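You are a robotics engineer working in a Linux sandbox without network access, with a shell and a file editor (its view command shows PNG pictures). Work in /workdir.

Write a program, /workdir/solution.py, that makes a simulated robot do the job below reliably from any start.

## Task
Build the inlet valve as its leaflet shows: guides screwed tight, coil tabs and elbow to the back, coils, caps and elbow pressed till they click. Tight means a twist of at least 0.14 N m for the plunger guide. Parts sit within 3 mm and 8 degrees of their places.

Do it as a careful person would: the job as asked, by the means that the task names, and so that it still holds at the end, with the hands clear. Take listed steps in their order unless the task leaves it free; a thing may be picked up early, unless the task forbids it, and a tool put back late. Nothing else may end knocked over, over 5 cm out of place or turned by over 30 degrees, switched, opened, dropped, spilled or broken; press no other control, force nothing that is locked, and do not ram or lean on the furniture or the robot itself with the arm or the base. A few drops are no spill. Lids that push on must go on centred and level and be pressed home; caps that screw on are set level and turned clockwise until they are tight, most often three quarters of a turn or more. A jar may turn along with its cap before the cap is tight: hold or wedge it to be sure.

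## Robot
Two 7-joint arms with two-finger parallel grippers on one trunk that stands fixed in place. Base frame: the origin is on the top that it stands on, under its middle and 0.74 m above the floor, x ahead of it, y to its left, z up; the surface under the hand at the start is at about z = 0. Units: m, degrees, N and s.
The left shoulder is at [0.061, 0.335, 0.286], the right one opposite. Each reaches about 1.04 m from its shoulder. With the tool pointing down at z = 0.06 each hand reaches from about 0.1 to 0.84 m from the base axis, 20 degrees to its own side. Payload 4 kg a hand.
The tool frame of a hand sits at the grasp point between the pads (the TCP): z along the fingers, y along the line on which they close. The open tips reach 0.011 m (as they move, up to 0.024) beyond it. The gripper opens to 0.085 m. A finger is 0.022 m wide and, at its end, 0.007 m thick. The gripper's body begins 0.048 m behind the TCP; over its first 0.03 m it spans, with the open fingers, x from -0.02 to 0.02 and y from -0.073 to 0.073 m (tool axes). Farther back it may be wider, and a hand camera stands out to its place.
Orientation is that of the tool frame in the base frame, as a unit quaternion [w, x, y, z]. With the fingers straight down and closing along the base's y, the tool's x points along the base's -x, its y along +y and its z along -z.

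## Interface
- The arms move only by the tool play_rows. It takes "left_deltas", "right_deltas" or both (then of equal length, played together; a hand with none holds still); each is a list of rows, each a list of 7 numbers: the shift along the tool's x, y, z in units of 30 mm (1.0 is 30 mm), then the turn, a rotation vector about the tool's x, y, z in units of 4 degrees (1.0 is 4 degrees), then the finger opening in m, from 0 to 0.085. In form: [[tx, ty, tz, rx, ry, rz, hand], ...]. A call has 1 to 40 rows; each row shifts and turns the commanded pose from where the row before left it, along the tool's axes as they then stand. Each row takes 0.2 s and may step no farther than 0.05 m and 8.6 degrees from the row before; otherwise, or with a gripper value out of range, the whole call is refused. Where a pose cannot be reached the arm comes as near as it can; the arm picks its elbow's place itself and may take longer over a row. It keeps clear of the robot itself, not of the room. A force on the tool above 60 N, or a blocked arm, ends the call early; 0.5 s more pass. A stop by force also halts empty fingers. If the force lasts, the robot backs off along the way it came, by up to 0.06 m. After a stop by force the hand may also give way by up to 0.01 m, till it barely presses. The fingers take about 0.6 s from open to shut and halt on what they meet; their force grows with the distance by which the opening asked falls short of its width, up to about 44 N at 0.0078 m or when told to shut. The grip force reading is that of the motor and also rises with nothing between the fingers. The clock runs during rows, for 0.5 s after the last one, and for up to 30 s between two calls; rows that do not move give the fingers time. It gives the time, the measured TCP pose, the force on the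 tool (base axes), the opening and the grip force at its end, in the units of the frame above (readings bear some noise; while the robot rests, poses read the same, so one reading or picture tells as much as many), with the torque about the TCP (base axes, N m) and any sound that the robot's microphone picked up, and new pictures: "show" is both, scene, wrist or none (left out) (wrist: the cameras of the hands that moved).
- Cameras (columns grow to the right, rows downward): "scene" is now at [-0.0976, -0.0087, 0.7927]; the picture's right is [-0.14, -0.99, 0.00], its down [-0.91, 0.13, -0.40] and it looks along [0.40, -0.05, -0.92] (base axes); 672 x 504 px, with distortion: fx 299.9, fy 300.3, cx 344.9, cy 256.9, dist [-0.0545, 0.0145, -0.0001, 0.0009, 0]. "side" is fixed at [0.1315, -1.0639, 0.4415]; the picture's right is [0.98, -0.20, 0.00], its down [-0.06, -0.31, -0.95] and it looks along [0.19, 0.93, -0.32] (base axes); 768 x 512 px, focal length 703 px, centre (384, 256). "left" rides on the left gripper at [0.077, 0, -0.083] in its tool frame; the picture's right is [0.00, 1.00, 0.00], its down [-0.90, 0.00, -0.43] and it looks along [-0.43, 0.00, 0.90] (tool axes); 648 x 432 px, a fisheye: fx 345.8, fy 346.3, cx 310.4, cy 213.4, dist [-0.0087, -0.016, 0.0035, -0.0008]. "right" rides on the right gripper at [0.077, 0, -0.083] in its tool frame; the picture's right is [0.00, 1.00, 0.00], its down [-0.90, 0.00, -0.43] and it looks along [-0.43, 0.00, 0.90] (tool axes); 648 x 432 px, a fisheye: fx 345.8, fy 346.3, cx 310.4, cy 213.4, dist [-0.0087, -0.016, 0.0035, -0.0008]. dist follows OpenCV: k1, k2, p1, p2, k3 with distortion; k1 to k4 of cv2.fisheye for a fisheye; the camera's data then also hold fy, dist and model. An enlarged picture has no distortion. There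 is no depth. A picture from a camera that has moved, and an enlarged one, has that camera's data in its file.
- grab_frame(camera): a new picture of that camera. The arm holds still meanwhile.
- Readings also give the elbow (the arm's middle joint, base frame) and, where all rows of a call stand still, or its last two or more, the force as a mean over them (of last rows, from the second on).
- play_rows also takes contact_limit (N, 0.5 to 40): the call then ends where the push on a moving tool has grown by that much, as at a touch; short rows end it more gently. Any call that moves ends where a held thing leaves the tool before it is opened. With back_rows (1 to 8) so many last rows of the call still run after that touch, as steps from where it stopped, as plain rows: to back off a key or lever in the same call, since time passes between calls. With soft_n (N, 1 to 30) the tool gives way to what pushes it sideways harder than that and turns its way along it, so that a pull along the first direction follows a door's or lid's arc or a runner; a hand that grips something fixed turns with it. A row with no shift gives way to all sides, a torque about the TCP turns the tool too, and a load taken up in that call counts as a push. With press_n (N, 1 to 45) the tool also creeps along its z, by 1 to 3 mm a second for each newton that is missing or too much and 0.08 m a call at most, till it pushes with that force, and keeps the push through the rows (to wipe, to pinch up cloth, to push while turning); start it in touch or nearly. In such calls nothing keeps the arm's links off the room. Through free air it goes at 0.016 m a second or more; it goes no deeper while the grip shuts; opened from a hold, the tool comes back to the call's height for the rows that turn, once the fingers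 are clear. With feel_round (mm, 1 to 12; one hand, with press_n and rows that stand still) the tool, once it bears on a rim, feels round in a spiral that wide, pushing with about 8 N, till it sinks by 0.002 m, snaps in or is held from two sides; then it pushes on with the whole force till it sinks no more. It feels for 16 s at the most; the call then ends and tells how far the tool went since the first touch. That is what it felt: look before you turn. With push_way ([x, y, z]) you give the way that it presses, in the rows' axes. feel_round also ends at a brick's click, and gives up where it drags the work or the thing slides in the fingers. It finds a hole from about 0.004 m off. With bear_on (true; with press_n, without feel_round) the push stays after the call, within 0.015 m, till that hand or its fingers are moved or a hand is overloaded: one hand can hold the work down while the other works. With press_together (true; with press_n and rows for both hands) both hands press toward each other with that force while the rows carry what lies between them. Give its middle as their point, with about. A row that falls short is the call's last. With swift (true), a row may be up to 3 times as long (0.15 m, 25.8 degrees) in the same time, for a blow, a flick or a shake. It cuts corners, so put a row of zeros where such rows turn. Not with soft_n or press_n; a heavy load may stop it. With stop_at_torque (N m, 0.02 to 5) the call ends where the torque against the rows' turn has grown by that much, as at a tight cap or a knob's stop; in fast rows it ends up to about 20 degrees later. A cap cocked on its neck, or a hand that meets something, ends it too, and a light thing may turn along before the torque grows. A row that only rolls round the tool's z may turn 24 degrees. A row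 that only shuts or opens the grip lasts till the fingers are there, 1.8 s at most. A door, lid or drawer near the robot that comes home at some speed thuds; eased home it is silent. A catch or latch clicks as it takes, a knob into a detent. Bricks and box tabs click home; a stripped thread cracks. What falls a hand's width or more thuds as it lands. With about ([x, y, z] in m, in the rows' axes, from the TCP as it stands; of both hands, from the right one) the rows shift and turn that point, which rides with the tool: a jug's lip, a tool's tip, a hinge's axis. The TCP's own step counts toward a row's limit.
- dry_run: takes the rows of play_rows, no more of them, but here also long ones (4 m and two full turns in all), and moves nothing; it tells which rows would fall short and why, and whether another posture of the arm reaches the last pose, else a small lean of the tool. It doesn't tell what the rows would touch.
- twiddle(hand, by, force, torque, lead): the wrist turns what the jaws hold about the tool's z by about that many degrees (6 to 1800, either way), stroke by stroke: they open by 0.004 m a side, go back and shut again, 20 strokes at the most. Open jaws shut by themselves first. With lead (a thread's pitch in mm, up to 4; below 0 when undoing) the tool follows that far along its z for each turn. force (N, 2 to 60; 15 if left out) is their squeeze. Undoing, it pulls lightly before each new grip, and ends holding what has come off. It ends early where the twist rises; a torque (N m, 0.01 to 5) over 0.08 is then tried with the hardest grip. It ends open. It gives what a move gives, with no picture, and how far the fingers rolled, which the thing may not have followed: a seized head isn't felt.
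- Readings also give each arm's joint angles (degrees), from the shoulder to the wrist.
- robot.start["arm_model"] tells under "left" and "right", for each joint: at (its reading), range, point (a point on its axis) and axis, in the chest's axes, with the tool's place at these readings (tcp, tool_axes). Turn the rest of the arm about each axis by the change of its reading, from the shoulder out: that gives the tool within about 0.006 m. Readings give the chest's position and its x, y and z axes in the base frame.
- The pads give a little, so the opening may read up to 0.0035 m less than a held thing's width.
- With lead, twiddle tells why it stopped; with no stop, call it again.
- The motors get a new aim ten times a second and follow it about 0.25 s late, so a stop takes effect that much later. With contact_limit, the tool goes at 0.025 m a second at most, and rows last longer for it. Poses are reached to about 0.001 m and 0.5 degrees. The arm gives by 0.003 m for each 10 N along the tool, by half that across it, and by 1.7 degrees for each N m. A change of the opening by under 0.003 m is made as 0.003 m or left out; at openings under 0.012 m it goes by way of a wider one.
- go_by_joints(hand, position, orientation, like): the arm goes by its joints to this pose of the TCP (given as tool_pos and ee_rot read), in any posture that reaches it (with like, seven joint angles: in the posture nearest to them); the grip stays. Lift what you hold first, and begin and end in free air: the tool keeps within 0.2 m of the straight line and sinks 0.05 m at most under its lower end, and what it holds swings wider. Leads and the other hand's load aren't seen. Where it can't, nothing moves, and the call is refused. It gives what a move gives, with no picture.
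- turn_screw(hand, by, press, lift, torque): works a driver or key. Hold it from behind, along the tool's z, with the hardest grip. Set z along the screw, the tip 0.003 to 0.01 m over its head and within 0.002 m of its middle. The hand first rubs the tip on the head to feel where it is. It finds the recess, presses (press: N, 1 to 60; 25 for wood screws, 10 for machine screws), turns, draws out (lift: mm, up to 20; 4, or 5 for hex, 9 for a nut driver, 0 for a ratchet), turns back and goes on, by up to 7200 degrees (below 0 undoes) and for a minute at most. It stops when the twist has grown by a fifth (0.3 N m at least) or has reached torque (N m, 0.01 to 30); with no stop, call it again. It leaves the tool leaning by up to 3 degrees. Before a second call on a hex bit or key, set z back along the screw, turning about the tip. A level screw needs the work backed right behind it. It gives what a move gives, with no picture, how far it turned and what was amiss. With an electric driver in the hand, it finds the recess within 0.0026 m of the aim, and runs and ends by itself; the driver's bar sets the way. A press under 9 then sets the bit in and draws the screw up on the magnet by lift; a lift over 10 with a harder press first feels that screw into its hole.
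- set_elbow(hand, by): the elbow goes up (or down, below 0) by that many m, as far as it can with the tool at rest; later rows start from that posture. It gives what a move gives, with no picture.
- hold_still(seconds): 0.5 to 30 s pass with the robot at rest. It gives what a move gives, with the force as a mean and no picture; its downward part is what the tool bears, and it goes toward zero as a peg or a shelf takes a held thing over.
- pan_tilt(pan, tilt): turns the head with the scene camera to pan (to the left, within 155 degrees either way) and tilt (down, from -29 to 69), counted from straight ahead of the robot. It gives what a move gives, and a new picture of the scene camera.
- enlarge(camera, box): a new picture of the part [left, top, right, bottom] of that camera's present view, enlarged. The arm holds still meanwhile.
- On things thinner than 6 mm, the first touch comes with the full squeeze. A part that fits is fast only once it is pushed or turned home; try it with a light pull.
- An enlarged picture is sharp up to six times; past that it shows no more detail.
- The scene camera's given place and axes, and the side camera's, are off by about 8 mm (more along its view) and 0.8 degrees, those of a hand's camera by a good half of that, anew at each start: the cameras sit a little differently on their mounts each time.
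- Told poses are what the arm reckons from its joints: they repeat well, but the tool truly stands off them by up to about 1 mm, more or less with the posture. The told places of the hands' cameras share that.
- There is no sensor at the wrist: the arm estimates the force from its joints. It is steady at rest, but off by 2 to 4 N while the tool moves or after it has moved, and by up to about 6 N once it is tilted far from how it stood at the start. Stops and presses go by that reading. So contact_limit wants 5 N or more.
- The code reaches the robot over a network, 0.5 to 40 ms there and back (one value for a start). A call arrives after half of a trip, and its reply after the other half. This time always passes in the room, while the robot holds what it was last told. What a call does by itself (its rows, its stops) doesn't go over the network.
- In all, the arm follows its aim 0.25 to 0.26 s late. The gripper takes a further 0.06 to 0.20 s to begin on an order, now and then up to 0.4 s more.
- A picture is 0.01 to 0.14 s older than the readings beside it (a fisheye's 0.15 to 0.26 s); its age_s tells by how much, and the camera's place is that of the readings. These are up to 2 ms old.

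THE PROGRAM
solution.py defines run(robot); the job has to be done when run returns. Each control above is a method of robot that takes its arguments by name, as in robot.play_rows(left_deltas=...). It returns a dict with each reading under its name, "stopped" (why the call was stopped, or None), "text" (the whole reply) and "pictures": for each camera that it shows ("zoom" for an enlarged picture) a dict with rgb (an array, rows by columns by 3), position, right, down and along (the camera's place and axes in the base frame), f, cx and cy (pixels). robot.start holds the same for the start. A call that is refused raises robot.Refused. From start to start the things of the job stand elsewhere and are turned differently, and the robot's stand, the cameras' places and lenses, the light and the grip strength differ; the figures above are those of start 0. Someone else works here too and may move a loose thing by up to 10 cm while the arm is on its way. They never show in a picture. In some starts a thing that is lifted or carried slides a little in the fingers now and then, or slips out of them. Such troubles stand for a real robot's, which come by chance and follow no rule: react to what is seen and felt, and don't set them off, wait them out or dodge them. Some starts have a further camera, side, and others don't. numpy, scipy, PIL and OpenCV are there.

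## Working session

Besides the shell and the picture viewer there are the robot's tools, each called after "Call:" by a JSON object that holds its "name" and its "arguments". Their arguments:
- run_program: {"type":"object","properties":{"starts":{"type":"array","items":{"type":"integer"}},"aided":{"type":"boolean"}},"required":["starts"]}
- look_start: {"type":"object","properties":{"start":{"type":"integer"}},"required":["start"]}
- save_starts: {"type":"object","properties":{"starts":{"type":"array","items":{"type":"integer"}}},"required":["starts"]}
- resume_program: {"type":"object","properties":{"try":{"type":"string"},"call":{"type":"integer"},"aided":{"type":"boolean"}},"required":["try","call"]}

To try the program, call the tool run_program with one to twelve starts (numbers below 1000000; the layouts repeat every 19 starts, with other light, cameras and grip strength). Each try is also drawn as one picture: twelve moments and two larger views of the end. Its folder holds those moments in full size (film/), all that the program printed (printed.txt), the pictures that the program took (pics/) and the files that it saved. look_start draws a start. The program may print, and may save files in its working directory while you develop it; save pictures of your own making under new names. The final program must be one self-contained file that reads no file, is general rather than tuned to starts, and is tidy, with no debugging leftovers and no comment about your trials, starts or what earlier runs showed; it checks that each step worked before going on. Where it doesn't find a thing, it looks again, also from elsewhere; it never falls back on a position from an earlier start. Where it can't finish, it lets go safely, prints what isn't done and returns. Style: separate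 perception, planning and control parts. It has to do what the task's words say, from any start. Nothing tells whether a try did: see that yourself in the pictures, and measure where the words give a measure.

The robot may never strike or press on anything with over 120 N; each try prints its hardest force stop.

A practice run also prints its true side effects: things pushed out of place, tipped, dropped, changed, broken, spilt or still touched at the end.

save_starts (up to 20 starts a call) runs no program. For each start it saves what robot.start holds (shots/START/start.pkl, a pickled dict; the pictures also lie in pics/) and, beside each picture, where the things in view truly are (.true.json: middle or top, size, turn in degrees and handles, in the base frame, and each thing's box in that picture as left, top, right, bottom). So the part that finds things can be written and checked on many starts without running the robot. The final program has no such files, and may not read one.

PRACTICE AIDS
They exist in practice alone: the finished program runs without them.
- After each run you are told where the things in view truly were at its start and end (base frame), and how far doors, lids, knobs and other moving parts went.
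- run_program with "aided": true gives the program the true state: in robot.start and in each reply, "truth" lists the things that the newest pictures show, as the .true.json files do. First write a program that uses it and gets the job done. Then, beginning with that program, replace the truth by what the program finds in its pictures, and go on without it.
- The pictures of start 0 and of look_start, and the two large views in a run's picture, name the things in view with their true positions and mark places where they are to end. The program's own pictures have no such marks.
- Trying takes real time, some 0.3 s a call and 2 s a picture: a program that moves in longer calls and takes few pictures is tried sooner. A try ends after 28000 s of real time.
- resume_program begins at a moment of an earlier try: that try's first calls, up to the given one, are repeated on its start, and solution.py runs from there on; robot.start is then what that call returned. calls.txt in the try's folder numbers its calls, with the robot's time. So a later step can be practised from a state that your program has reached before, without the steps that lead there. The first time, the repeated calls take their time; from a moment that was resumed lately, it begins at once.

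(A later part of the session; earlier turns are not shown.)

```bash
cd /workdir; cat src/0_head.py src/b_catalogue.py src/f_plans.py
```

```text
import contextlib
import copy
import dataclasses
import functools
import itertools

import cv2
import numpy as np
from scipy.optimize import least_squares
from scipy.spatial.transform import Rotation




# ======================================================================================
# Catalogue: the shapes of the parts, the valve, the board and the hand (sizes in mm)
# ======================================================================================

@dataclasses.dataclass(eq=False)
class Hold:
    """Where the pads may pinch a part: between them lie the contact points, in its own frame."""

    width: float
    contacts: np.ndarray
    closing: tuple = None       # the line on which they close; None for any across the z axis


def along_axis(width, low, high):
    return Hold(width * MM, np.outer(spaced(low, high, 1.0), UP) * MM)


def across_faces(width, middle, radius, closing):
    ring = [(radius * np.cos(a), radius * np.sin(a), 0) for a in spaced(0, 2 * np.pi, 0.5)]
    return Hold(width * MM, (carry(turn_onto(UP, closing), np.array(ring)) + middle) * MM, closing)


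@dataclasses.dataclass(eq=False)
class Kind:
    """A sort of thing. Its own z axis points up when it sits in the valve."""

    name: str
    model: Model
    colour: str                 # the paint that gives it away in a picture
    rests: tuple = ((0, 0),)    # how it may lie, handiest first: (tilt about y, after a spin about z)
    holds: tuple = ()
    round: bool = True          # whether a spin about z leaves it as it was
    height: float = 0.0
    delicate: bool = False
    reversible: bool = False    # whether its two ends are alike
    righting: float = 0.0       # the tilt from which it falls back upright by itself
    press_opening: float = 0.0  # the opening at which both finger tips bear on its top
    side_width: float = 0.0     # how wide it is along y, if it has to face a certain way
    unsteady: float = 0.0       # what it costs to stand it up on the board
    least_share: float = 0.0    # how much of it has to show to tell it from a shadow
    smooth: bool = False        # whether its bare flank is needed to tell it from print

    @property
    def flip(self):
        return shift(z=self.height) @ turn("y", 180)


def coil_kind(colour):
    pins = [Block((23, y - 0.4, 16.4), (32, y + 0.4, 22.6)) for y in (-4.5, 4.5)]
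    body = Turned("steel", (8.3, 0), (16, 0), (16, 2), colour, (15.7, 2.01), "steel", (15.7, 30), (16, 30.01),
                  (16, 32), "shade", (6.9, 32), "steel", (6.9, 1.4))
    model = Model([body, Block((12, -8.8, 12), (23.3, 8.8, 27.1), colour, 0.7), *pins])
    rests = [(0, 0), *itertools.product((90, 45, 135), (-65, 65)), (45, 0), (45, 180), (90, 180), (180, 0)]
    return Kind(f"{colour} coil", model, colour, tuple(rests), (along_axis(32, 0, 32),), False, 32 * MM,
                press_opening=18 * MM, side_width=32 * MM)


def cap_kind(colour):
    model = Model([Turned(colour, (13.7, 0), (16.25, 0), (16.25, 32), (15.4, 33), (0, 33), (0, 31), (13.7, 31))])
    rests = ((0, 0), (90, 0), (25, 0), (155, 0), (180, 0))
    return Kind(f"{colour} cap", model, colour, rests, (along_axis(32.5, 0, 32),), height=33 * MM)


def elbow_kind():
    barbs = [corner for z in (14.95, 20.7, 26.45) for corner in ((5.4, z), (6.3, z + 0.01))]
    model = Model([Block((-9, -9, 12), (9, 9, 34), "yellow", 2.7),
                   Turned("yellow", (0, 0), (4.7, 0), (6, 1.3), (6, 13), (0, 13)),
                   Placed(Turned("yellow", (0, 8), (5.4, 8), *barbs, (5.4, 32.2), (0, 32.2)),
                          shift(z=25 * MM) @ turn("y", 90))])
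    holds = (across_faces(41.2, (11.6, 0, 25), 4, (1, 0, 0)), across_faces(18, (0, 0, 27), 4, (0, 1, 0)),
             across_faces(34, (0, 0, 17), 3.5, (0, 0, 1)))
    rests = ((90, 90), (90, -90), (90, 180), (180, 0), (35, 0))
    return Kind("elbow", model, "yellow", rests, holds, False, 34 * MM, side_width=18 * MM)


ELBOW = elbow_kind()
DIAPHRAGM = Kind(
    "diaphragm",
    Model([Turned("black", (0, 0), (10.05, 0), (10.85, 0.8), (10.85, 3), "white", (6.9, 3), (6.9, 15), (5.3, 15),
                  "shade", (4.2, 13.9), (4.2, 7), (0, 7))], MM),
    "black", ((0, 0), (108, 0), (25, 0), (47, 0), (75, 0), (180, 0)), (along_axis(13.8, 4, 15),),
    height=15 * MM, delicate=True, righting=35, least_share=0.3)
PLUNGER = Kind(
    "plunger", Model([Turned("steel", (0, 0), (3, 0), (4, 1), (4, 29), (3, 30), (0, 30))], MM),
    "steel", ((0, 0), (90, 0)), (along_axis(8, 1, 29),), height=30 * MM, reversible=True, unsteady=4, smooth=True)
GUIDE = Kind(
    "guide",
    Model([Turned("black", (15.1, 0), (17.4, 0), (17.4, 18.7), (16.8, 18.71), (16.8, 21.2), "steel", (6.55, 21.2),
                  (6.55, 56.2), (4.75, 58), "black", (0, 58), (0, 19), (15.1, 19))]),
    "black", ((0, 0), (106, 0), (25, 0), (85, 0), (126, 0)),
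    (along_axis(13.1, 23, 56), along_axis(35.4, 0, 19)), height=58 * MM)
SCREEN = Kind(
    "screen",
    Model([Turned("green", (0, 0), (7.8, 0), (9, 1.2), (9, 6), (12.3, 6), (12.3, 8.6), "steel", (7.5, 8.6),
                  (7.4, 18), (5.1, 20), (0, 20))], MM),
    "green", ((0, 0), (60, 0), (30, 0), (118, 0), (180, 0)), (along_axis(15, 9.5, 18),),
    height=20 * MM, delicate=True, righting=20)
COILS = {colour: coil_kind(colour) for colour in ("red", "blue")}
CAPS = {colour: cap_kind(colour) for colour in ("red", "blue")}
LOOSE_KINDS = [ELBOW, *COILS.values(), *CAPS.values(), SCREEN, GUIDE, DIAPHRAGM, PLUNGER]

# The valve's frame: on the board under its middle, x to the back, y to the hot side.
SIDES = {"red": 34, "blue": -34}
SEAT_X, INLET_X, OUTLET_X = 16, -32, 48
PLATE_HALF, PLATE_TOP = np.array([65, 71]) * MM, 14 * MM
THREAD_PITCH = 1.5 * MM
TIGHT = 0.14                    # N m


def valve_kind():
    def at(x, y, *outline):
        return Placed(Turned(*outline), shift(x * MM, y * MM))

    def socket(foot, top, outer, inner, floor, chamfer):
        return ("white", (0, foot), (outer, foot), (outer, top), (inner + chamfer, top), "shade",
                (inner, top - chamfer), (inner, floor), (0, floor))

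    solids = [Block((-3, -54, 14), (35, 54, 33), "white", 2.5), Block((33, -11, 14), (60, 11, 23), "white", 1.5),
              at(OUTLET_X, 0, *socket(22, 37, 10.55, 6.15, 23, 1.2))]
    for colour, y in SIDES.items():
        solids += [at(SEAT_X, y, *socket(32, 46, 14.1, 11.4, 40.4, 1)),
                   at(INLET_X, y, *socket(23, 41, 13.25, 9.25, 27, 1)),
                   at(INLET_X, y, colour, (0, 14), (16.45, 14), (16.45, 24), (0, 24)),
                   at(SEAT_X, np.sign(y) * 62, (0, 14), (3.8, 14), (3.8, 15.2), (3, 16), (0, 16)),
                   Block((-18, y - 7.8, 14), (-1, y + 7.8, 23.8), "white", 1.5),
                   Block((-62.3, y - 15, 14), (-51.5, y + 15, 14.3), colour)]
    return Kind("valve", Model(solids, 2 * MM, Block((-65, -71, 0), (65, 71, 14))), "red", round=False)


VALVE = valve_kind()

# The board's frame: on the table under its middle. It has two rails and three ring holders; the leaflet stands behind it.
BOARD_TOP, RAIL_WIDTH = 11 * MM, 12 * MM
BOARD_HALF = np.array([160, 370]) * MM
BOARD = Model([Block((-160, 358, 0), (160, 370, 33)), Block((-160, -370, 0), (160, -358, 33))], 4 * MM,
              Block((-160, -370, 0), (160, 370, 11)))
HOLDERS = [(Kind("holder", Model([Turned((bore, 0), (bore + 4, 0), (bore + 4, height), (bore, height))], MM), "plain"),
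            shift(x * MM, y * MM, BOARD_TOP))
           for bore, height, x, y in ((6.8, 14, 20, 140), (4.7, 8, -50, 185), (4.7, 8, -115, -125))]
ROOM = Model([Block((168, -900, 0), (600, 900, 120)), Block((215, -900, 0), (600, 900, 280)),
              Block((370, -900, 0), (600, 900, 900)), Block((-500, 690, 0), (600, 900, 900))], 0.1,
             Block((-500, -900, -200), (600, 900, 0)))

# What each arm has to keep off, in the base frame: the head's pole, both arms' feet, the other arm at rest.
OUTWARD = {"left": 1, "right": -1}
FEET = Model([Block((-50, -50, -20), (85, 50, 60), rounding=10), Block((-50, -40, 0), (40, 40, 900), rounding=30),
              *(Block((12, y - 48, -50), (108, y + 48, 340), rounding=47) for y in (-330, 330))], 0.05)
ROBOT = {side: Model([*FEET.solids, Block((-60, -50, 0), (50, 50, 900), rounding=40),
                      Block((0, -sign * 270, -50), (120, -sign * 390, 360), rounding=59),
                      Block((-8, -sign * 262, 200), (133, -sign * 408, 780), rounding=68),
                      Block((240, -sign * 360, 445), (460, -sign * 580, 900), rounding=70)], 0.05)
         for side, sign in OUTWARD.items()}


@dataclasses.dataclass(eq=False)
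class Step:
    """One part of the leaflet: where the part ends in the valve, and how it gets there."""

    kind: Kind
    where: str
    home: np.ndarray
    clear: float                # how far above its home it is free of all that it goes over or into
    entry: float                # how far above its home the close fit begins
    proud: float                # how far above its home it may stay when it is only set in
    lean: float                 # how far the hand may lean from upright to set it in
    fastening: str              # None, "click" or "screw"

    def __str__(self):
        return f"{self.kind.name} ({self.where})"


def leaflet():
    def step(kind, where, place, heights, lean, fastening=None):
        return Step(kind, where, shifts(np.array(place) * MM), *np.array(heights) * MM, lean, fastening)

    def pair(kinds, where, x, z, *rest):
        return [step(kinds[colour] if isinstance(kinds, dict) else kinds, f"{colour} {where}", (x, y, z), *rest)
                for colour, y in SIDES.items()]

    return [step(ELBOW, "outlet", (OUTLET_X, 0, 25), (12, 12, 7), 65, "click"),
            *pair(DIAPHRAGM, "seat", SEAT_X, 40.4, (6, 6, 1.5), 85),
            *pair(PLUNGER, "seat", SEAT_X, 47.4, (8, 8, 1.5), 70),
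            *pair(GUIDE, "seat", SEAT_X, 37.8, (40, 21, 6.5), 0, "screw"),
            *pair(COILS, "seat", SEAT_X, 59.2, (37, 37, 6), 0, "click"),
            *pair(SCREEN, "inlet", INLET_X, 34.3, (7, 7, 1.5), 85),
            *pair(CAPS, "inlet", INLET_X, 24.2, (30, 19, 7), 0, "click")]


LEAFLET = leaflet()


def covered(step, fitted):
    """Whether the part of a later step sits over that of this one."""
    return any(other.where == step.where for other in LEAFLET[LEAFLET.index(step) + 1:] if other in fitted)


@functools.lru_cache(maxsize=None)
def valve_with(steps):
    """The valve with the parts of these steps at home in it."""
    bare = [solid for solid in VALVE.model.solids if solid is not VALVE.model.floor]
    parts = [Placed(solid, step.home) for step in steps for solid in step.kind.model.solids]
    return dataclasses.replace(VALVE, model=Model(bare + parts, VALVE.model.step, VALVE.model.floor))


# The hand, in its tool frame.
PAD_HALF_WIDTH = 11 * MM
FULL_OPENING = 85 * MM
ARM_GIVE = 0.3 * MM             # for each newton along the tool
TOOL_DOWN = frame(np.diag([-1.0, 1.0, -1.0]))
CAMERA_ON_TOOL = frame(np.array([[0, -0.9026, -0.4305], [1, 0, 0], [0, -0.4305, 0.9026]]), (0.077, 0, -0.083))


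def tip_reach(opening):
    """How far the finger tips lie beyond the tool's point."""
    return np.interp(opening / MM, (0, 14, 24, 36, 45, 56, 85), (23.6, 24, 23.6, 22.5, 21.5, 19.5, 11)) * MM


@functools.lru_cache(maxsize=None)
def hand_shape(opening_mm):
    """The fingers as a model, and points all over the hand and the wrist."""
    gap, tip = opening_mm / 2, tip_reach(opening_mm * MM) / MM
    fingers = [(Block((-x, side * inner, low), (x, side * outer, high)), step) for side in (-1, 1)
               for x, inner, outer, low, high, step in (
                   (11, gap, gap + 7, tip - 6, tip, 3), (11, gap, gap + 13, tip - 38, tip - 6, 5),
                   (19, max(gap - 8, 1), gap + 28, tip - 58, tip - 38, 8))]
    reach = max(gap + 28, 64)
    body = [(Block((-20, -reach, -85), (20, reach, tip - 58)), 13), (Block((-55, -18, -118), (-20, 18, -82)), 15),
            (Block((62, -15, -115), (98, 15, -81)), 12), (Block((35, -47, -163), (80, 47, -140)), 24),
            (Block((-38, -38, -220), (38, 38, -85)), 26), (Block((-48, -48, -355), (48, 48, -220)), 34)]
    points = np.vstack([block.lattice(step * MM) for block, step in fingers + body])
    return Model([block for block, _ in fingers]), points


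# The hand camera's line of sight to the pads.
SIGHT = Cloud(np.linspace(CAMERA_ON_TOOL[:3, 3], (0.02, 0, 0), 24))


@dataclasses.dataclass(eq=False)
class Plan:
    """How an arm takes a thing and where it puts it."""

    arm: "Arm"
    thing: Thing
    grip: np.ndarray            # the tool's pose in the thing's frame
    width: float
    opening: float
    goal: np.ndarray            # the thing's pose when it is let go
    release: float
    final: bool                 # whether the goal is in the valve
    cost: float


def tightness(gap):
    """What it costs to pass something by so little."""
    return np.where(gap > 0.8 * MM, 2 * ramp(gap, 3 * MM, 0.5 * MM) ** 2, np.inf)


def room_for(poses, width, obstacles, own):
    """The best opening for a hand that comes down to each pose and shuts on a width, and what that costs."""
    def gaps(opening, chosen, heights, obstacles):
        stack = np.vstack([raised(poses[chosen], z * MM) for z in heights])
        return hand_cloud(opening).clearance(stack, obstacles, 4 * MM).reshape(len(heights), -1).min(0)

    shut = tightness(gaps(width, slice(None), [0], obstacles))
    openings, costs = np.zeros(len(poses)), np.full(len(poses), np.inf)
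    for spare, penalty in ((16 * MM, 0.0), (10 * MM, 0.4), (6.5 * MM, 1.0)):
        chosen = np.flatnonzero(costs > shut + penalty)
        if len(chosen):
            cost = np.maximum(shut[chosen], tightness(gaps(width + spare, chosen, range(0, 40, 7), obstacles + own)))
            openings[chosen[cost + penalty < costs[chosen]]] = width + spare
            costs[chosen] = np.minimum(costs[chosen], cost + penalty)
    return openings, costs + 0.7 * (SIGHT.clearance(poses, obstacles, 4 * MM) < 3 * MM)


def clears_itself(kind, grips, width):
    """Whether the pads can shut without the hand meeting any other part of the thing."""
    hand, own = hand_cloud(width + 2 * MM), [(kind.model, np.eye(4))]
    return np.minimum(hand.clearance(grips, own, MM), hand.clearance(grips @ shift(z=MM), own, MM)) > 0.3 * MM


@functools.lru_cache(maxsize=None)
def pinch_frame(hold, sign, approach):
    """The tool's axes at the middle of a hold, turned about the closing line by the approach."""
    closing = sign * np.array(hold.closing or (0, 1, 0), float)
    down = -UP if abs(closing[2]) < 0.5 else np.array([1.0, 0, 0])
    return frame(np.array([np.cross(closing, down), closing, down]).T, hold.contacts.mean(0)) @ turn("y", approach)


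@functools.lru_cache(maxsize=400)
def pinches(kind, hold, sign, approach):
    """Tool poses in the part's frame that put the pads on a hold from one direction, and their costs."""
    tip = tip_reach(hold.width)
    grips = pinch_frame(hold, sign, approach) @ shifts(
        [(x * MM, 0, depth * MM - tip) for x in range(-16, 17, 2) for depth in range(-12, 16)])
    contacts = carry(inverse(grips), hold.contacts)
    covered = (np.abs(contacts[..., 0]) < PAD_HALF_WIDTH - MM) & (np.abs(contacts[..., 2] - tip + 18 * MM) < 17.5 * MM)
    count = covered.sum(-1)
    off_centre = np.abs((contacts[..., 0] * covered).sum(-1)) / np.maximum(count, 1) / PAD_HALF_WIDTH
    costs = 4 * ramp(count, min(12, len(hold.contacts)), 2) ** 2 + ramp(count, 22, 6) + off_centre
    usable = count >= 3
    usable[usable] = clears_itself(kind, grips[usable], hold.width)
    return grips[usable], costs[usable]


@dataclasses.dataclass(eq=False)
class Destination:
    """Poses, alike but for place and heading, at which a thing may be let go; and what each costs."""

    goals: np.ndarray
    costs: np.ndarray
    most_lean: float
    final: bool


def directions(hold, pose):
    """The ways from which a hold may be taken: a spin about the thing's z axis, a side and an approach."""
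    if hold.closing is not None:
        return itertools.product([0], (1, -1), range(-180, 180, 5))
    if abs(pose[2, 2]) > 0.99:
        return itertools.product(range(0, 360, 15), [1], range(-180, 180, 10))
    spins = [uphill(pose) + flip + roll for flip in (0, 180) for roll in (-28, -14, 0, 14, 28)]
    return itertools.product(spins, [1], range(-180, 180, 5))


def finger_costs(bench, kind, pose, destination, width, grips):
    """What it costs that the fingers come near the thing on their way down, or near the valve in the end."""
    tips = np.array([(x, y, tip_reach(width)) for x in np.linspace(-1, 1, 5) * PAD_HALF_WIDTH
                     for y in (width / 2 + MM, width / 2 + 6 * MM)])
    costs = np.zeros(len(grips))
    if destination.final:
        in_valve = inverse(bench.valve.pose) @ destination.goals[0] @ grips
        costs += tightness(bench.valve.kind.model.distance(carry(in_valve, tips)).min(1))
    if abs(pose[2, 2]) < 0.99:
        edges = np.vstack([tips[[1, -1]] - back * MM * UP for back in (0, 8, 16, 24)])
        falling = inverse(pose) @ np.stack([raised(pose @ grips, z * MM) for z in range(0, 37, 6)])
        costs += 3 * ramp(kind.model.distance(carry(falling, edges)).min((0, 2)), 4 * MM, 0) ** 2
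    return costs


def grasps(bench, kind, pose, destination):
    """Grips, widths and costs for each direction from which a thing can be taken and also put down.

    Beside the best grip there is a higher one, for where the hand is short of room.
    """
    goal, found = destination.goals[0], []
    for rank, hold in enumerate(kind.holds):
        hand = hand_cloud(hold.width + 6 * MM)
        for spin, sign, approach in directions(hold, pose):
            axes = turns("z", spin) @ pinch_frame(hold, sign, approach)
            here, there = pose @ axes, goal @ axes
            slope = max(abs(here[2, 1]), abs(there[2, 1]))
            if slope > 0.5 or here[2, 2] > -0.24 or there[2, 2] > -np.cos(np.radians(destination.most_lean + 3)):
                continue
            grips, costs = pinches(kind, hold, sign, approach)
            grips = turns("z", spin) @ grips
            costs = costs + rank + 3 * slope
            for owner, tool, level in ((pose, here, kind.model.lowest(pose)), (goal, there, BOARD_TOP)):
                costs += tightness(hand.lowest(tool) + (owner @ grips)[:, 2, 3] - tool[2, 3] - level)
                costs += 0.3 * (lean(tool) > 4) + (lean(tool) / 70) ** 3
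            heights = (pose @ grips)[:, 2, 3]
            for _ in range(2):
                tried = np.argsort(costs)[:min(120, np.isfinite(costs).sum())]
                if not len(tried):
                    break
                totals = costs[tried] + finger_costs(bench, kind, pose, destination, hold.width, grips[tried])
                best = tried[totals.argmin()]
                if np.isfinite(totals.min()) and (kind.round or clears_itself(kind, grips[[best]], hold.width)[0]):
                    end_on = ramp(angle_between(camera_place(grips[best]) - kind.model.bounds[0], UP), 28, 10)
                    found.append((grips[best], hold.width, totals.min() + end_on))
                costs = np.where(heights > heights[best] + 5 * MM, costs + 0.5, np.inf)
    return [np.array(column) for column in zip(*found)] or [np.zeros((0, 4, 4)), np.zeros(0), np.zeros(0)]


def outlook(arms, bench, kind, poses, destination):
    """Roughly what it will cost to bring a thing from each of these poses on to a destination."""
    grips, widths, costs = grasps(bench, kind, poses[0], destination)
    grips, widths, costs = (column[np.argsort(costs)[:24]] for column in (grips, widths, costs))
    best = np.full(len(poses), np.inf)
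    for arm in arms if len(costs) else ():
        onward = (arm.kinematics.strain(destination.goals[::5] @ grips[:, None]) + destination.costs[::5]).min(1)
        total = costs + onward + arm.kinematics.strain(poses[:, None] @ grips)
        hand, obstacles = hand_cloud(widths[0] + 16 * MM), bench.obstacles(arm.side)
        for choice in np.argsort(total, axis=1).T[:3]:
            cost = total[np.arange(len(poses)), choice]
            better = np.flatnonzero(cost < best)
            free = hand.clearance(raised(poses[better] @ grips[choice[better]], 6 * MM), obstacles, 6 * MM) > 5 * MM
            best[better[free]] = cost[better[free]]
    return best


def plan_move(arm, bench, thing, choices, destination, dice, ceiling):
    """The best way for one arm to bring a thing to a destination for less than the ceiling, or None."""
    grips, widths, costs = choices
    picks, places = thing.pose @ grips, destination.goals @ grips[:, None]
    swing = np.abs(wrapped(heading(places @ turn("z", 90)) - heading(picks @ turn("z", 90))[:, None]))
    total = ((costs + dice(len(costs)) + arm.kinematics.strain(picks))[:, None] + arm.kinematics.strain(places)
             + destination.costs + dice(len(destination.costs)) + swing / 400 + 0.5 * arm.parked)
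    obstacles, own = bench.obstacles(arm.side), [(thing.kind.model, thing.pose)]
    openings, releases = np.full(len(picks), -1.0), np.full(total.shape, -1.0)
    for _ in range(40):
        rows, columns = np.unravel_index(np.argsort(total, axis=None)[:32], total.shape)
        if releases[rows[0], columns[0]] >= 0 or total[rows[0], columns[0]] >= ceiling:
            break
        for width in set(widths[rows]):
            fresh = np.unique(rows[(openings[rows] < 0) & (widths[rows] == width)])
            if len(fresh):
                openings[fresh], extra = room_for(picks[fresh], width, obstacles, own)
                total[fresh] += extra[:, None]
            fresh = (releases[rows, columns] < 0) & (widths[rows] == width) & (total[rows, columns] < ceiling)
            if fresh.any():
                pairs = rows[fresh], columns[fresh]
                releases[pairs], extra = room_for(places[pairs], width, obstacles, [])
                total[pairs] += extra
    total[releases < 0] = np.inf
    row, column = np.unravel_index(total.argmin(), total.shape)
    if total[row, column] >= ceiling:
        return None
    return Plan(arm, thing, grips[row], widths[row], openings[row], destination.goals[column],
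                releases[row, column], destination.final, total[row, column])


def free_spots(bench, thing):
    """Roomy spots on the board, spread out, best near the thing's way to the valve; and their costs."""
    spots = carry(bench.board, np.array([(x, y, BOARD_TOP) for x in np.arange(-0.12, 0.11, 0.02)
                                         for y in np.arange(-0.3, 0.31, 0.02)]))
    room = np.min([other.kind.model.distance(carry(inverse(other.pose), spots + 10 * MM * UP))
                   for other in bench.things], axis=0)
    costs = np.where(room > thing.radius + 5 * MM, 2 * ramp(room, 75 * MM, 25 * MM), np.inf)
    costs += np.linalg.norm(spots - thing.middle, axis=1) + np.linalg.norm(spots - bench.valve.middle, axis=1)
    for place in bench.shunned:
        costs += 5 * (np.linalg.norm((spots - place)[:, :2], axis=1) < 50 * MM)
    chosen = []
    for index in np.argsort(costs):
        if all(np.linalg.norm(spots[index] - spots[i]) > 70 * MM for i in chosen):
            chosen.append(index)
    return spots[chosen[:10]], costs[chosen[:10]] - costs.min()


def resting_poses(thing, spots, tilt, spin):
    """Poses at each of the spots and at all headings in which a thing just touches the board."""
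    pose = turn("y", tilt) @ turn("z", spin) @ shifts(-thing.kind.model.bounds[0])
    if thing.kind.round:
        pose = pose @ turn("z", 180 - uphill(thing.pose))
    poses = turns("z", range(0, 360, 20)) @ raised(pose, -thing.kind.model.lowest(pose))
    return (shifts(spots)[:, None] @ poses).reshape(-1, 4, 4)


def plan_next(arms, bench, thing, step, dice, reluctance, due=True):
    """The best next move for a thing: into the valve if it is due, or onto the board in a handy pose; or None.

    dice(count) gives small random costs, and reluctance is what a further move is taken to cost.
    """
    kind, bench, best = thing.kind, bench.without(thing), None
    readings = [thing, dataclasses.replace(thing, pose=thing.pose @ kind.flip)] if kind.reversible else [thing]
    goals = bench.valve.pose @ step.home @ turns("z", range(0, 360, 15) if kind.round else [0])
    destinations = [Destination(goals, np.zeros(len(goals)), step.lean, True)]
    for rest in [None] * due + list(kind.rests[:2]):
        if best and best.cost < reluctance * len(destinations) + 1.5:
            break
        if rest:
            spots, costs = free_spots(bench, thing)
            settled = resting_poses(thing, spots, *rest)
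            onward = np.min([outlook(arms, bench, kind, settled, later) for later in destinations], axis=0)
            costs = np.repeat(costs, len(settled) // len(spots)) + reluctance + onward
            if rest[0] == 0:
                costs += kind.unsteady
                rest = min(kind.righting, thing.tilt), 0
            destinations.append(Destination(resting_poses(thing, spots, *rest), costs, 73, False))
        for reading in readings:
            choices = grasps(bench, kind, reading.pose, destinations[-1])
            for arm in sorted(arms, key=lambda arm: arm.parked) if len(choices[0]) else ():
                ceiling = best.cost if best else np.inf
                best = plan_move(arm, bench, reading, choices, destinations[-1], dice, ceiling) or best
    return best


def upright_pose(valve, step, height, opening, headings):
    """Tool poses that hold the finger tips on a step's axis at a height over its home."""
    return valve.pose @ step.home @ shift(z=height + tip_reach(opening)) @ turns("z", headings) @ TOOL_DOWN


def plan_upright(arms, bench, step, height, opening, dice, headings, swing):
    """The arm and the heading with most room for working on a fitted part from above.

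    The bench must not hold that part. The hand has to be free to turn clockwise by the swing.
    """
    swept = np.array(headings)[:, None] - np.linspace(0, swing, 1 + int(np.ceil(abs(swing) / 15)))
    poses, options = upright_pose(bench.valve, step, height, opening, swept), []
    for arm in arms:
        obstacles = bench.obstacles(arm.side)
        gaps = hand_cloud(opening).clearance(poses.reshape(-1, 4, 4), obstacles, 8 * MM).reshape(swept.shape)
        costs = (tightness(gaps / 2) + arm.kinematics.strain(poses)).max(1)
        costs += (0.7 * (SIGHT.clearance(poses[:, 0], obstacles, 4 * MM) < 3 * MM) + dice(len(costs))
                  + 1.5 * arm.parked + np.abs(arm.kinematics.postures(poses)[..., 0, 6]).mean(1) / 200)
        options.append((costs.min(), arm, headings[costs.argmin()]))
    cost, arm, chosen = min(options, key=lambda option: option[0])
    if not np.isfinite(cost):
        raise Setback(f"no room for the hand over the {step}")
    return arm, chosen
```

```bash
cd /workdir; cat src/i_handling.py src/j_job.py
```

```text
class Fitter:
    """Takes parts, puts them down, sets them in and fastens them. Each method checks its own work."""

    def __init__(self, scout):
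        self.scout = scout
        self.last_place = None  # where a part was last handled

    @property
    def bench(self):
        return self.scout.bench

    def take(self, plan, original):
        arm, thing = self.scout.use(plan.arm), plan.thing
        self.last_place = thing.middle
        tool = thing.pose @ plan.grip
        top = carry(thing.pose, np.vstack(thing.kind.model.lattices))[:, 2].max()
        height = max(top + 8 * MM - hand_cloud(plan.opening).lowest(tool), 25 * MM)
        arm.grip(plan.opening)
        arm.travel(self.bench, raised(tool, height), tool)
        view = arm.picture(self.bench, thing.middle, thing.radius + 20 * MM)
        view = view.behind(*self.bench.blinds(thing.middle, thing.radius))
        seen = fit_thing(thing, [view], (3, 2, 1), SLIDING)
        if seen.support < max(0.22, 0.5 * thing.support) or np.linalg.norm(seen.middle - thing.middle) > 4 * MM:
            raise Setback(f"the {thing.kind.name} is not where it was")
        tool = seen.pose @ plan.grip
        arm.settle(raised(tool, height))
        if arm.lower(tool) > 2.5 * MM:
            raise Setback(f"the hand met something on its way down to the {thing.kind.name}")
        short = move_between(arm.pose, tool)[:3] * (1, 0, 1)
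        width = arm.grip(plan.width - (5.5 * MM if thing.kind.delicate else 9 * MM))
        self.bench.loose.remove(original)
        if not -4.5 * MM < width - plan.width < 1.5 * MM:
            arm.let_go(plan.opening)
            raise Setback(f"the fingers did not shut well on the {thing.kind.name}")
        arm.load, arm.held_width = Thing(thing.kind, shifts(short) @ inverse(plan.grip)), plan.width
        if arm.rise(height)["stopped"]:
            raise Setback(f"the {thing.kind.name} did not come up")

    def track_load(self, arm, view):
        load = follow_load(arm.load, view)
        if load is None:
            raise Setback(f"the {arm.load.kind.name} cannot be made out in the fingers")
        arm.load = load

    def hover(self, plan, goal_for, height, sight):
        """Brings the load over its goal, as pictures show both; returns the tool pose for the goal.

        goal_for() is the load's goal by the latest knowledge, and sight(view) adds to that.
        """
        arm = plan.arm
        tool = goal_for() @ inverse(arm.load.pose)
        for _ in range(4):
            arm.travel(self.bench, raised(tool, height), tool)
            middle = carry(arm.pose, arm.load.middle)
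            view = arm.picture(self.bench, middle - height / 2 * UP, 45 * MM + height / 3)
            self.track_load(arm, view)
            sight(view.behind((arm.load.kind.model, arm.pose @ arm.load.pose)))
            tool = goal_for() @ inverse(arm.load.pose)
            if hand_cloud(plan.width).clearance(tool[None], self.bench.obstacles(arm.side))[0] < -1.5 * MM:
                raise Setback(f"the {arm.load.kind.name} has slid too far in the fingers")
            if arm.is_at(raised(tool, height), 3 * MM, 3):
                arm.settle(raised(tool, height))
                return tool
        raise Setback(f"the {arm.load.kind.name} does not keep still in the fingers")

    def put_down(self, plan):
        arm, kind = plan.arm, plan.thing.kind
        resting = Thing(kind, plan.goal)

        def check_spot(view):
            for thing in glimpse(view, self.bench):
                if thing.sure and np.linalg.norm(thing.middle - resting.middle) < thing.radius + resting.radius + 0.01:
                    self.scout.note([thing])
                    raise Setback(f"something lies where the {kind.name} was to go")

        tool = self.hover(plan, lambda: plan.goal, 25 * MM, check_spot)
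        self.last_place = resting.middle
        if arm.lower(raised(tool, -0.5 * MM)) > 9 * MM:
            self.bench.shunned.append(resting.middle)
            raise Setback(f"the {kind.name} met something on its way down")
        arm.let_go(plan.release)
        arm.rise(2 * resting.radius)
        self.bench.loose.append(resting)

    def set_in(self, plan, step):
        arm, spun = plan.arm, inverse(self.bench.valve.pose) @ plan.goal
        self.last_place = plan.goal[:3, 3]
        self.scout.forget_sounds()
        for _ in range(3):
            tool = self.hover(plan, lambda: self.bench.valve.pose @ spun, step.clear + 8 * MM,
                              self.scout.track_valve)
            arm.lower(raised(tool, -1 * MM), step.entry + 4 * MM)
            if arm.pose[2, 3] - tool[2, 3] > step.proud:
                arm.press(9, 4, feel_round=3)
            if self.scout.heard_click() or self.sits_in(arm, step):
                arm.let_go(plan.release)
                arm.rise(step.kind.height + 5 * MM)
                return
            arm.rise(tool[2, 3] + step.clear + 8 * MM - arm.pose[2, 3])
        raise Setback(f"the {step} does not go in")

    def sits_in(self, arm, step):
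        """Whether the part, still in the fingers, is in its place as far as it goes with a light push."""
        view = arm.picture(self.bench, carry(arm.pose, arm.load.middle), 50 * MM)
        self.scout.track_valve(view.behind((step.kind.model, arm.pose @ arm.load.pose)))
        self.track_load(arm, view.behind(self.bench.valve.body))
        return Misfit.glimpsed(step, self.bench.valve, arm.pose @ arm.load.pose, view.eye).engaged(step)

    def reach_over(self, step, height, opening, swing=0, headings=range(0, 360, 5)):
        """Brings upright fingers over a fitted part; returns the arm and its pose with the tips at that height."""
        valve = dataclasses.replace(self.bench.valve, kind=valve_with(self.scout.others(step)))
        arm, chosen = plan_upright(self.scout.arms, dataclasses.replace(self.bench, valve=valve), step, height, opening,
                                   self.scout.dice, headings, swing)
        above = step.kind.height + step.proud + 13 * MM - height
        self.scout.use(arm).grip(opening)
        arm.travel(self.bench, raised(upright_pose(valve, step, height, opening, chosen), above))
        self.scout.track_valve(arm.picture(self.bench, carry(valve.pose, step.home[:3, 3]), 60 * MM))
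        tool = upright_pose(self.bench.valve, step, height, opening, chosen)
        arm.settle(raised(tool, above))
        return arm, tool

    def straddle(self, step, *where, **how):
        """Brings upright fingers down on both sides of a fitted part."""
        arm, tool = self.reach_over(step, *where, **how)
        if arm.lower(tool) > 3 * MM:
            raise Setback(f"the fingers met the {step} on their way down")
        return arm, tool

    def turn_true(self, step, misfit):
        """Takes the part by its sides where it sits, and turns it to face the back."""
        width = step.kind.side_width
        arm, tool = self.straddle(step, step.kind.height + misfit.height - 15 * MM, width + 12 * MM,
                                  swing=misfit.turned, headings=(misfit.turned, misfit.turned + 180))
        arm.grip(width - 5 * MM)
        arm.play(arm.moves([arm.pose @ turn("z", misfit.turned)], swing=3) + [np.zeros(6)])
        arm.grip(width + 12 * MM)
        arm.rise(35 * MM)

    def press(self, step, forces):
        """Presses on the part's top with the finger tips, ever harder, until it clicks."""
        arm, tool = self.reach_over(step, step.kind.height, step.kind.press_opening)
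        highest = step.proud + (4 * MM if step.fastening else 8 * MM)
        if arm.lower(raised(tool, -1 * MM), highest) > highest:
            raise Setback(f"the fingers met the {step} too high up")
        for force in forces:
            arm.press(min(force, 45))
            if force > 45:
                arm.follow([raised(arm.pose, (45 - force) * ARM_GIVE)], MM)
            if self.scout.heard_click():
                break
        arm.rise(30 * MM)

    def screw_home(self, step):
        """Spins the guide down by its stem."""
        stem = step.kind.holds[0].width
        arm, tool = self.straddle(step, 34 * MM, stem + 9 * MM, swing=200)
        arm.grip(stem - 3 * MM)
        arm.play(np.tile([0, 0, 0, 0, 0, np.radians(7.5)], (12, 1)), press_n=6, stop_at_torque=0.3)
        for _ in range(5):
            reply = arm.call("twiddle", hand=arm.side, by=1260, force=20, torque=0.15, lead=THREAD_PITCH / MM)
            arm.opening = float(arm.reading("width"))
            if reply["stopped"] and abs(reply["fingers rolled"]) < 200 or arm.pose[2, 3] < tool[2, 3] - 8 * MM:
                break
        arm.grip(stem + 12 * MM)
        arm.rise(40 * MM)

    def tighten(self, step):
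        """Turns the guide by its nut until the twist, read as the fingers let go, is well over what is asked.

        The pads slip over the nut's ribs, so the strokes end at different places on them.
        """
        nut = step.kind.holds[1].width
        arm, tool = self.straddle(step, 7.5 * MM, nut + 8 * MM, swing=20)
        proofs = 0
        for start, stroke in ((0, 20), (0, 14), (7, 10), (0, 8), (3, 8), (11, 8), (0, 6), (5, 8)) * 2:
            arm.settle(tool @ turn("z", start))
            arm.grip(nut - 5.5 * MM)
            arm.play(np.tile([0, 0, 0, 0, 0, np.radians(2)], (stroke // 2, 1)))
            held = arm.reading("wrist_torque")[2]
            arm.grip(nut + 8 * MM)
            proofs += held - arm.reading("wrist_torque")[2] > 1.7 * TIGHT
            if proofs == 3:
                break
        arm.rise(60 * MM)
        if proofs < 3:
            raise Setback(f"the {step} is not tight")

    def clear_hands(self):
        """After a setback: lifts the hands, and lays what they hold on the board."""
        for arm in self.scout.arms:
            if not arm.load and arm.opening > 5 * MM and arm.reading("grasp_force") > 1.5:
                arm.grip(arm.opening + 14 * MM)     # something is wedged between the fingers
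            if not arm.parked:
                arm.rise(np.clip(0.12 - arm.cloud.lowest(arm.pose), 0, 70 * MM))
            if arm.load:
                self.last_place = carry(arm.pose, arm.load.middle)
                if arm.reading("grasp_force") > 8:
                    self.lay_aside(arm)
                arm.let_go(arm.held_width + 16 * MM)
                arm.rise(np.clip(0.1 - arm.cloud.lowest(arm.pose), 0, 70 * MM))

    def lay_aside(self, arm):
        spots, costs = free_spots(self.bench, Thing(arm.load.kind, arm.pose @ arm.load.pose))
        poses = (shifts(spots + 0.09 * UP)[:, None] @ turns("z", range(0, 360, 30)) @ TOOL_DOWN).reshape(-1, 4, 4)
        costs = np.repeat(costs, 12) + arm.kinematics.strain(poses) + self.scout.dice(len(poses))
        costs[arm.cloud.clearance(raised(poses, -40 * MM), self.bench.obstacles(arm.side)[1:]) < 5 * MM] += 10
        arm.travel(self.bench, poses[costs.argmin()])
        arm.lower(raised(arm.pose, BOARD_TOP + 2 * MM - hand_cloud(arm.gap).lowest(arm.pose)), 45 * MM)
        self.last_place = arm.pose[:3, 3]


# ======================================================================================
# The job: the leaflet's steps in their order, each checked before the next
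# ======================================================================================

class Job:
    ATTEMPTS = 8

    def __init__(self, robot):
        self.scout = Scout(robot)
        self.fitter = Fitter(self.scout)
        self.begun, self.done = set(), set()

    def persist(self, action, *arguments):
        """Repeats an action after each setback, with the hands cleared in between."""
        for attempt in range(self.ATTEMPTS):
            self.scout.dice.unrest = min(0.6 * attempt, 2.0)
            try:
                if attempt and self.scout.bench:
                    self.fitter.clear_hands()
                return action(attempt, *arguments)
            except Setback as setback:
                print(f"Setback: {setback}.")
        raise Setback("too many setbacks")

    def run(self):
        self.persist(lambda attempt: self.scout.get_bearings())
        for step in LEAFLET + [step for step in LEAFLET if not covered(step, LEAFLET)]:
            self.persist(self.do, step)
            for doubted in self.scout.doubted:
                self.persist(self.do, doubted)

    def do(self, attempt, step):
        """Does what a step still needs."""
        scout, fitter = self.scout, self.fitter
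        misfit = scout.review(step) if step in self.begun else None
        if step in self.done:
            if misfit and misfit.at_home:
                return
            if not attempt:
                raise Setback(f"the {step} seems to have left its home")
            self.done.remove(step)
            scout.forget_sounds()
        if step not in scout.fitted:
            self.bring(step, attempt)
            scout.set_fitted([*scout.fitted, step])
        elif not step.fastening and not misfit.at_home:
            fitter.press(step, (8, 15))
        if not step.kind.round:
            self.align(step)
        if step.fastening == "click":
            fitter.press(step, (18, 30, 45, 55))
            if not scout.heard_click() and attempt < 2:
                raise Setback(f"the {step} did not click")
        elif step.fastening == "screw":
            fitter.screw_home(step)
            fitter.tighten(step)
        misfit = scout.review(step)
        if not misfit or not misfit.at_home:
            raise Setback(f"the {step} is not at home")
        self.done.add(step)

    def align(self, step):
        for _ in range(4):
            misfit = self.scout.review(step)
            if misfit is None:
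                raise Setback(f"the {step} is not in its place")
            if abs(misfit.turned) < 3:
                return
            self.fitter.turn_true(step, misfit)
        raise Setback(f"the {step} does not come to face the back")

    def bring(self, step, attempt):
        """Finds a part, moves it until it is handy, and sets it in."""
        scout, fitter = self.scout, self.fitter
        for moves in range(5):
            thing = self.find(step, attempt)
            plan = plan_next(scout.arms, scout.bench, thing, step, scout.dice, 2 + moves)
            if plan is None and attempt:
                thing, plan = self.plan_room(thing)
            if plan is None:
                raise Setback(f"there is no way to take the {thing.kind.name}")
            fitter.take(plan, thing)
            if plan.final:
                self.begun.add(step)
                return fitter.set_in(plan, step)
            fitter.put_down(plan)
        raise Setback(f"the {step.kind.name} cannot be made handy")

    def plan_room(self, crowded):
        """A neighbour of a thing that cannot be taken, and the plan that moves it aside."""
        scout = self.scout
        for gap, thing in scout.bench.neighbours(crowded):
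            step = next(step for step in LEAFLET if step.kind is thing.kind)
            plan = gap < 30 * MM and plan_next(scout.arms, scout.bench, thing, step, scout.dice, 2, due=False)
            if plan:
                return thing, plan
        return crowded, None

    def find(self, step, attempt):
        """A part for the step, freshly seen from close by."""
        scout, kind = self.scout, step.kind
        near = self.fitter.last_place
        for count in range(4):
            known = [thing for thing in scout.bench.loose if thing.kind is kind]
            if known:
                thing = known[-1 - attempt % len(known)]
                near = thing.middle
                found = [other for other in scout.inspect(thing) if other.kind is kind]
                if found:
                    return min(found, key=lambda other: np.linalg.norm(other.middle - near))
            scout.search(kind, near, count)
        raise Setback(f"no {kind.name} is to be seen")

    def withdraw(self, attempt):
        self.fitter.clear_hands()
        self.scout.use(None)

    def finish(self):
        with contextlib.suppress(Setback):
            if self.scout.bench:
                self.persist(self.withdraw)
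        missing = [str(step) for step in LEAFLET if step not in self.done]
        print("Not done: " + ", ".join(missing) if missing else "The valve is built.")


def run(robot):
    job = Job(robot)
    try:
        job.run()
    except Setback as setback:
        print(f"Giving up: {setback}.")
    finally:
        job.finish()
```

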